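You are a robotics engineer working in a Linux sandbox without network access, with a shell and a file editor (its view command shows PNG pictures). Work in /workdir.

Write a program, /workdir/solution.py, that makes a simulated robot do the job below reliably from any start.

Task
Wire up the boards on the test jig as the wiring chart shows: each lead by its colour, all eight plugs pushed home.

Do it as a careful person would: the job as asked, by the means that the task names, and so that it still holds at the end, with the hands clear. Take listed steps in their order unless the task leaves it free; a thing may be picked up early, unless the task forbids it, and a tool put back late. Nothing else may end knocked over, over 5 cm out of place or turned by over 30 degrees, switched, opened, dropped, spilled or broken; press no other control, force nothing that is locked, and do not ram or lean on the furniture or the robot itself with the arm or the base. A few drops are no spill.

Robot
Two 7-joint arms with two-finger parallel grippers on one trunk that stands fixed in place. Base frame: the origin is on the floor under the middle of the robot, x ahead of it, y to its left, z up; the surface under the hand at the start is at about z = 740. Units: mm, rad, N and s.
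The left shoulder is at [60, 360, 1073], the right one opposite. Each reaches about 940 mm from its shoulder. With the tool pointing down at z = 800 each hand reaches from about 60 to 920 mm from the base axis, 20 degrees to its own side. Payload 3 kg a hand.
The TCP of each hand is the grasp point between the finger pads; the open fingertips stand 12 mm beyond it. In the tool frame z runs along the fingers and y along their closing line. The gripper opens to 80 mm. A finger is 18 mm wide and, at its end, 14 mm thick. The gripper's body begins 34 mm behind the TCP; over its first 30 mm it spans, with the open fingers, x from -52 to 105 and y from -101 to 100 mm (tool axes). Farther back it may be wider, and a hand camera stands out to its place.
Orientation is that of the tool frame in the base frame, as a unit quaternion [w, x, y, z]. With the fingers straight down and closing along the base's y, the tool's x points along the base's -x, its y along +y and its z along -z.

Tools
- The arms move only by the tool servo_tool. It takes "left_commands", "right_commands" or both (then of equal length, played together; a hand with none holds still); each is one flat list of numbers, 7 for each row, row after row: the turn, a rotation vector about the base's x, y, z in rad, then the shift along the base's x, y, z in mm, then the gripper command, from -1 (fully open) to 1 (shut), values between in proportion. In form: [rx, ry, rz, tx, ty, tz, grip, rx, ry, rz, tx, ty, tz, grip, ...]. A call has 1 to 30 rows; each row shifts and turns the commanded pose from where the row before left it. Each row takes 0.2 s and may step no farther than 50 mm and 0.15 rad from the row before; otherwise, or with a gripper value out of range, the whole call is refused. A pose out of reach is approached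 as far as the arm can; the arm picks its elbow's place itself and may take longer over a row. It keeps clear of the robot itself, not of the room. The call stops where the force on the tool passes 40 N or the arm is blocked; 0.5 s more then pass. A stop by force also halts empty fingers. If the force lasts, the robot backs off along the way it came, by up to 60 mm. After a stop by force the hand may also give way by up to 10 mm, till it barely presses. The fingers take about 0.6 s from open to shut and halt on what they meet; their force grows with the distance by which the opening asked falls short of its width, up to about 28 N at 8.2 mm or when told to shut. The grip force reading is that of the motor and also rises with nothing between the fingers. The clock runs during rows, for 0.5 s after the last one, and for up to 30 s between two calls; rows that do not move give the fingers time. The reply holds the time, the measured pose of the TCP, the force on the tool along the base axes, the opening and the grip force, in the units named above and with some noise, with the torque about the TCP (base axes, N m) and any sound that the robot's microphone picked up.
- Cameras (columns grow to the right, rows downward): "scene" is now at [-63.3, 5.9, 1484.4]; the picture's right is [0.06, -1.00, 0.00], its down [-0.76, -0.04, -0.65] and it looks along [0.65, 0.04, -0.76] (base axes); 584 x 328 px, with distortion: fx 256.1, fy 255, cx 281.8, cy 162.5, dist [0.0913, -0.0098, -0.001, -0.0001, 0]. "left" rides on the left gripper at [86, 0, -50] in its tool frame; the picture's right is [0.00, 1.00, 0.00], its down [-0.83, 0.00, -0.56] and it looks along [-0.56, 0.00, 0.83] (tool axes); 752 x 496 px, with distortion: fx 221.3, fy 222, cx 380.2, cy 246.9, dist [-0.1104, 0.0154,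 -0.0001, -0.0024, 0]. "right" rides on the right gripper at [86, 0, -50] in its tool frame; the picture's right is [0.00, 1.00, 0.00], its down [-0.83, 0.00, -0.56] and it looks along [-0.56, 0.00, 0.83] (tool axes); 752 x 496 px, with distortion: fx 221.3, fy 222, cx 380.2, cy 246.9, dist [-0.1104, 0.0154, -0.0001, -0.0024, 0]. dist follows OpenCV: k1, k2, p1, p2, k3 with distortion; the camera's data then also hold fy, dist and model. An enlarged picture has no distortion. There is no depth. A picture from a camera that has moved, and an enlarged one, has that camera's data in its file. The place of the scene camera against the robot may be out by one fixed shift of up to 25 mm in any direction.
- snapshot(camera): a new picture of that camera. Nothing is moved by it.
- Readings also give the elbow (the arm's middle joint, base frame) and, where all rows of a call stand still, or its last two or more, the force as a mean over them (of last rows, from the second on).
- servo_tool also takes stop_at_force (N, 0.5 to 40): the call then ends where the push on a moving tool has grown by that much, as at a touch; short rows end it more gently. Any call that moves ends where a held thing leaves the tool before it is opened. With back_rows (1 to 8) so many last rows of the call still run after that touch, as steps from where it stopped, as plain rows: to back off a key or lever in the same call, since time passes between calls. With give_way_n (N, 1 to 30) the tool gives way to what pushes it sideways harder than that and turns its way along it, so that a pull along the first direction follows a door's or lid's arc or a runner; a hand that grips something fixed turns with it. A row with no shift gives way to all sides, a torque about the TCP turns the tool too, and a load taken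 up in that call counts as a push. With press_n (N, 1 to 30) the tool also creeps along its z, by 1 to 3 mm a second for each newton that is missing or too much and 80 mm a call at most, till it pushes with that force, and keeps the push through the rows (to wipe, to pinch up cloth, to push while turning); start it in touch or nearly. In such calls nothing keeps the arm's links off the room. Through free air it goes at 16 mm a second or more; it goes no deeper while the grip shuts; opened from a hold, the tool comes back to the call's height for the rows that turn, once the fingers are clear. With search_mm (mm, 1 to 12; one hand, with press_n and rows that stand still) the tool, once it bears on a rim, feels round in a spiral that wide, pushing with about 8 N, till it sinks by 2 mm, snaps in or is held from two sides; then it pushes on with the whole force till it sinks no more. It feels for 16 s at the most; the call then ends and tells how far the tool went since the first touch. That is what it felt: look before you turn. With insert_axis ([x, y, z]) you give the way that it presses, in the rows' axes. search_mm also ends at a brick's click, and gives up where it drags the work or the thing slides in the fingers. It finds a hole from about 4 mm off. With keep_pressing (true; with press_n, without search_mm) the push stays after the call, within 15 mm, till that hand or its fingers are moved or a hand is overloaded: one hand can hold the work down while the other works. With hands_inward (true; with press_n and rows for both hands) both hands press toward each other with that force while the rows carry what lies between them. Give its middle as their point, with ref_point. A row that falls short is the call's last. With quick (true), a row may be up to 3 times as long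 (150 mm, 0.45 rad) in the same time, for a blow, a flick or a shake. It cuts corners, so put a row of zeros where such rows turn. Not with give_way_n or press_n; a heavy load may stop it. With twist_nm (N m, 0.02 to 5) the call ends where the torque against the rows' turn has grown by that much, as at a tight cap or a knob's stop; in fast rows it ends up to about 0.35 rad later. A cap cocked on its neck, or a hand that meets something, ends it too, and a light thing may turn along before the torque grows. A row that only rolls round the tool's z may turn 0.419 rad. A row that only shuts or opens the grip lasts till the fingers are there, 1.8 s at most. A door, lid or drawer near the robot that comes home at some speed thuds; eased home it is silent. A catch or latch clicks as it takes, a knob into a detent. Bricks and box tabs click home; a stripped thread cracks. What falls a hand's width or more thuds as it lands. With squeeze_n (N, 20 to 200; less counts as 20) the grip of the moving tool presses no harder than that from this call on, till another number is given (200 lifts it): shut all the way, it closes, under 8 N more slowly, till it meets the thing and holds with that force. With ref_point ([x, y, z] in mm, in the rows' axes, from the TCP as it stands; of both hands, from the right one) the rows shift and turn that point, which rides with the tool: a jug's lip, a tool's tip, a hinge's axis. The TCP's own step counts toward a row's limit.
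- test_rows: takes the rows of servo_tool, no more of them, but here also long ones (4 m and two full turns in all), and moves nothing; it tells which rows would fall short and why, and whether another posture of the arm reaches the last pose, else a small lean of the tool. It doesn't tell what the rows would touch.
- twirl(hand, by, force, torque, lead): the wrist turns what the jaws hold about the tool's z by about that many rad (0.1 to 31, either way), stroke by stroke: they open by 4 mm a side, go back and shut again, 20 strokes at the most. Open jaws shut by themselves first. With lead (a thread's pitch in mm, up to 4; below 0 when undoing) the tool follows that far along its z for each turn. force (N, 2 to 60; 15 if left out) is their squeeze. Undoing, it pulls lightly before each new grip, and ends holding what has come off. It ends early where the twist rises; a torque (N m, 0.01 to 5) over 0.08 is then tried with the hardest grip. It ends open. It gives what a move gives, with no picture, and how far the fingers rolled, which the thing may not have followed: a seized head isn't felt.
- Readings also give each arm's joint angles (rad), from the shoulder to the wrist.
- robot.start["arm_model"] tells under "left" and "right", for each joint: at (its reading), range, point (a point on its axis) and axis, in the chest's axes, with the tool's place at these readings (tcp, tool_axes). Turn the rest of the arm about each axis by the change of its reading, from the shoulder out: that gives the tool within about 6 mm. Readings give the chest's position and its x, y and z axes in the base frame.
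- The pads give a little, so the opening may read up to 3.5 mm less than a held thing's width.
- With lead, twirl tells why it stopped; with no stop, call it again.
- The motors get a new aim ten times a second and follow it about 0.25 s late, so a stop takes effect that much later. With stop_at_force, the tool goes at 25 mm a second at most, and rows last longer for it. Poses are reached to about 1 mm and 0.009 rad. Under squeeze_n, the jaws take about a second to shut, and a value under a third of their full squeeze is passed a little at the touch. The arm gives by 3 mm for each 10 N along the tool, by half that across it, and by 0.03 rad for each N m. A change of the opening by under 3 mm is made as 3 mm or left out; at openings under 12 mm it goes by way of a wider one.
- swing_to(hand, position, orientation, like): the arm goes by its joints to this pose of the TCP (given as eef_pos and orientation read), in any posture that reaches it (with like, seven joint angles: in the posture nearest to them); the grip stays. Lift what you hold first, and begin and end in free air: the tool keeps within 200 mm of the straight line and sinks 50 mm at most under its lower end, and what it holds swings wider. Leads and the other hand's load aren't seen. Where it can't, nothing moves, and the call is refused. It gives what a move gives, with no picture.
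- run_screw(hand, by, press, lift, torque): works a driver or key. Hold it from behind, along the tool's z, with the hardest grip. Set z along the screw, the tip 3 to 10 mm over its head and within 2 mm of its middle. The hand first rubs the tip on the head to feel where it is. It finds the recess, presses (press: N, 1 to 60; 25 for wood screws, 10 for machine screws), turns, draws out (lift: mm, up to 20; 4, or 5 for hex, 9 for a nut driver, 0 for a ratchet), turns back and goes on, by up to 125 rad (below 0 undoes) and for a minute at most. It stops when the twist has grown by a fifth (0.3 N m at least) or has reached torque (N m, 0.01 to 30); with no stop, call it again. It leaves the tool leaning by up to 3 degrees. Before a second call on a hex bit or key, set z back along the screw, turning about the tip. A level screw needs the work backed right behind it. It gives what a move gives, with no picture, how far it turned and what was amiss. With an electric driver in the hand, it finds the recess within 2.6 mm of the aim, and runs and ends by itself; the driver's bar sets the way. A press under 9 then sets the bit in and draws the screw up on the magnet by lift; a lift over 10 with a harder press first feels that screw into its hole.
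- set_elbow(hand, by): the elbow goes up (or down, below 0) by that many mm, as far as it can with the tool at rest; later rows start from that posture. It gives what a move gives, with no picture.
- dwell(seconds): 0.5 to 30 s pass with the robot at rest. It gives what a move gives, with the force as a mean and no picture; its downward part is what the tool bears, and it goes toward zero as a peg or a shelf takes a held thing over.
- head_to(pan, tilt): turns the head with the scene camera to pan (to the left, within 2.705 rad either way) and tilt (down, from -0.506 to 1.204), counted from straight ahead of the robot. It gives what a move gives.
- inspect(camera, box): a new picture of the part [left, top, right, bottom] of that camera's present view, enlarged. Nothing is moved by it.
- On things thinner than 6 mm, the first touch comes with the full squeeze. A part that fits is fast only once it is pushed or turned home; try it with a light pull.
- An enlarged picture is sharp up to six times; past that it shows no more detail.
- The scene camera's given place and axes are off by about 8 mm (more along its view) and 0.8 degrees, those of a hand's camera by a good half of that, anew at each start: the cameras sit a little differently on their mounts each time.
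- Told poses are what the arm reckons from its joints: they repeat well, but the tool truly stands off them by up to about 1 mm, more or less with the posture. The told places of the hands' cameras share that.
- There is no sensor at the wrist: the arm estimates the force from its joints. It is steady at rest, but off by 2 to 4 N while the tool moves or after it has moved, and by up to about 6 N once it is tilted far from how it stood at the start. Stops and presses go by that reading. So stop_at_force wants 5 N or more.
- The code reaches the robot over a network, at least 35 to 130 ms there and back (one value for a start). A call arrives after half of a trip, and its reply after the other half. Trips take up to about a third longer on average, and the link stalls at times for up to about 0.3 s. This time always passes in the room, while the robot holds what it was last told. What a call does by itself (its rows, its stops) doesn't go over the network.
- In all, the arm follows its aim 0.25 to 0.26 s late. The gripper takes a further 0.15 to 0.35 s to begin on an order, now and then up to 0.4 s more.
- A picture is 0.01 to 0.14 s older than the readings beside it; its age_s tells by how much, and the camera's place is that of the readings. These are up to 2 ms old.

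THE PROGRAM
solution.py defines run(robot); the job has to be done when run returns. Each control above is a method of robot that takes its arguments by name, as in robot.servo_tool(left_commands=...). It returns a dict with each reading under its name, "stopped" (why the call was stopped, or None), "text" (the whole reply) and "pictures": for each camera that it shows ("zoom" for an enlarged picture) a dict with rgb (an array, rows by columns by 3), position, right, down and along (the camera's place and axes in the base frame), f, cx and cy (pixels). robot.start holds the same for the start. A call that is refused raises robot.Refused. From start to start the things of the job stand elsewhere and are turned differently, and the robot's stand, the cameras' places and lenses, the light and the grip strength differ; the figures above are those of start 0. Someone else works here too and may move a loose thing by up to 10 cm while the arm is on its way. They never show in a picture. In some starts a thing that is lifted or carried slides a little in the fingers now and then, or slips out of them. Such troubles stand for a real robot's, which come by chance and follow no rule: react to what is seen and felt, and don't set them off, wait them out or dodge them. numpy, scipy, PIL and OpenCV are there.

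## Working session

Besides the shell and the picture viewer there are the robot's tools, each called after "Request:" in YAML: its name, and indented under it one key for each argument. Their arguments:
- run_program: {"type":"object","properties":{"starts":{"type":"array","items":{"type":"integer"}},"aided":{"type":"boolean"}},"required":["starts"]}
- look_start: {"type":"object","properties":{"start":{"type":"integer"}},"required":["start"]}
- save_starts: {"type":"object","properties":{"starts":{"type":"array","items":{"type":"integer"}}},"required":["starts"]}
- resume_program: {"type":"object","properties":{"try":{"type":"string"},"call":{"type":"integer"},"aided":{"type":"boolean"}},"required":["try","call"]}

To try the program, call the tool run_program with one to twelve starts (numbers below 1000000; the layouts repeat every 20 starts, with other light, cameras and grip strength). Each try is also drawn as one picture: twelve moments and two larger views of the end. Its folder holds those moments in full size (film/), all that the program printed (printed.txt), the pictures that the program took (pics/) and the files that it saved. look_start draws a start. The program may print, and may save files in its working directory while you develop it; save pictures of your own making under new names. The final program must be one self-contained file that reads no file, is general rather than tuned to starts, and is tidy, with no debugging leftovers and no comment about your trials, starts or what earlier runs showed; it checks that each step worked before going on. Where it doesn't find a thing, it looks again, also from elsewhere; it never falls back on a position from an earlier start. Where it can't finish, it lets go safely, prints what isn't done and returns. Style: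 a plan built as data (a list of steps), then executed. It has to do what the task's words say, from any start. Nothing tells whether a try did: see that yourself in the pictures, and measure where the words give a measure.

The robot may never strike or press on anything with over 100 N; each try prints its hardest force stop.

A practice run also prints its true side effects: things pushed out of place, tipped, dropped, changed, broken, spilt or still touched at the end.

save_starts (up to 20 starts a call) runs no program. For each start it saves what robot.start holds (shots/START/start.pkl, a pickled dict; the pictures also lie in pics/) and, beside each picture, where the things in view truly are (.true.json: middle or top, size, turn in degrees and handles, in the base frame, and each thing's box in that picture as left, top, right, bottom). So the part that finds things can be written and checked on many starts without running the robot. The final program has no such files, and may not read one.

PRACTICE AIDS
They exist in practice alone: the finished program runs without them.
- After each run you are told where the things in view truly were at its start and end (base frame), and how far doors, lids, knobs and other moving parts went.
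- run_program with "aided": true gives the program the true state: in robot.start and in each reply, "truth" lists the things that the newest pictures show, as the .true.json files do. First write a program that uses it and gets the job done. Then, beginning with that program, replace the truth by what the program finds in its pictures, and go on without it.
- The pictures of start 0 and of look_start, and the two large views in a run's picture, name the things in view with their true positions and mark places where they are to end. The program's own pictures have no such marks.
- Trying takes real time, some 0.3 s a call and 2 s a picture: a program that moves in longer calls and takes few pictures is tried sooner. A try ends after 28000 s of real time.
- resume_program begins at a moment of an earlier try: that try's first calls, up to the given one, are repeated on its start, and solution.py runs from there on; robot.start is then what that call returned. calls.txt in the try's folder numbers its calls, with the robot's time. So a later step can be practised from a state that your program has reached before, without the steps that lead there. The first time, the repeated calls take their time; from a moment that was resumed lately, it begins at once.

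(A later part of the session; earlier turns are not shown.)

View /workdir/runs/036_start116/film.png

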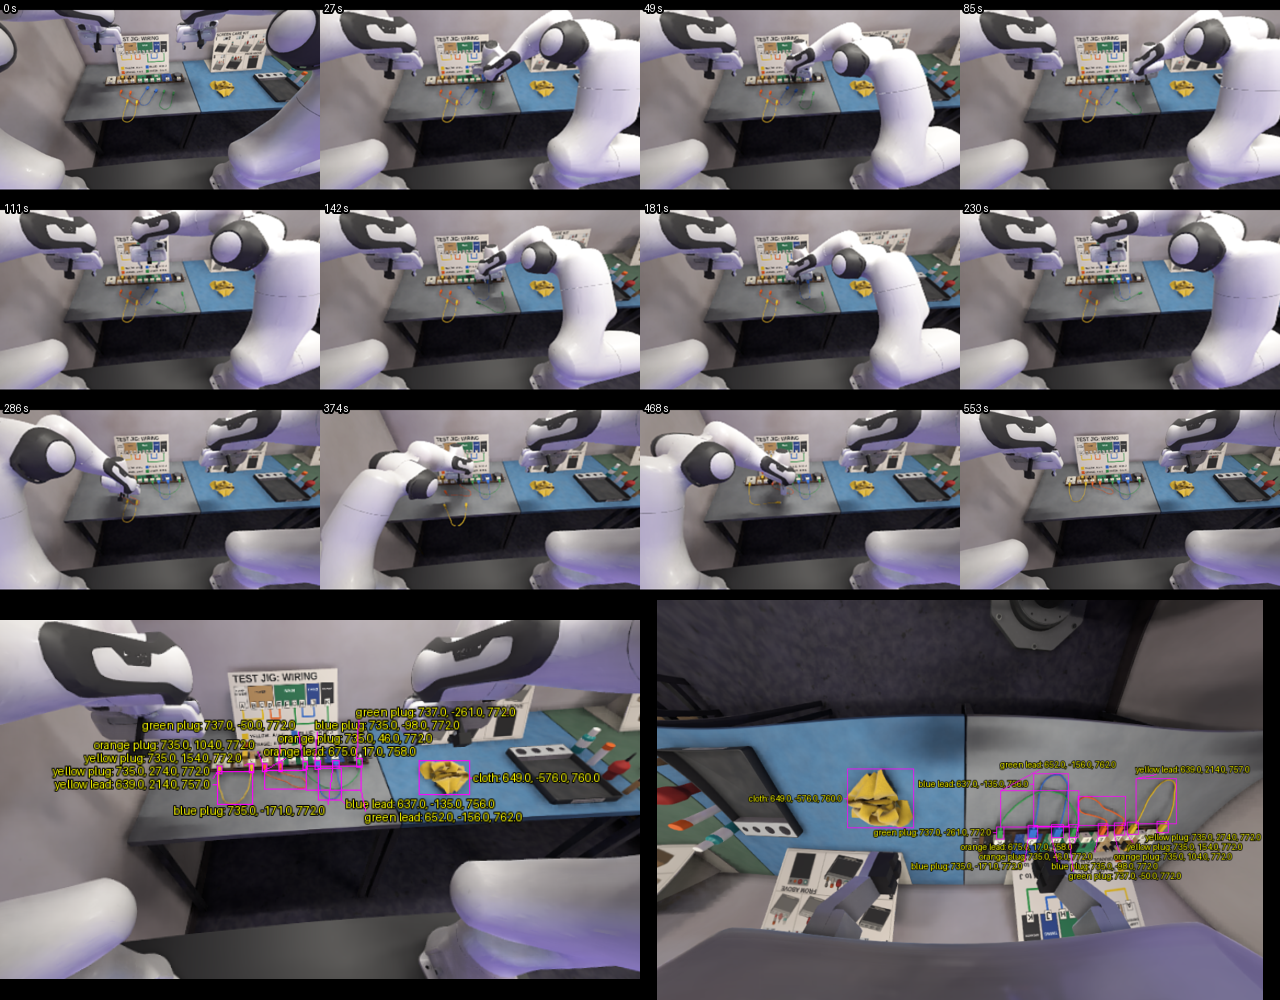

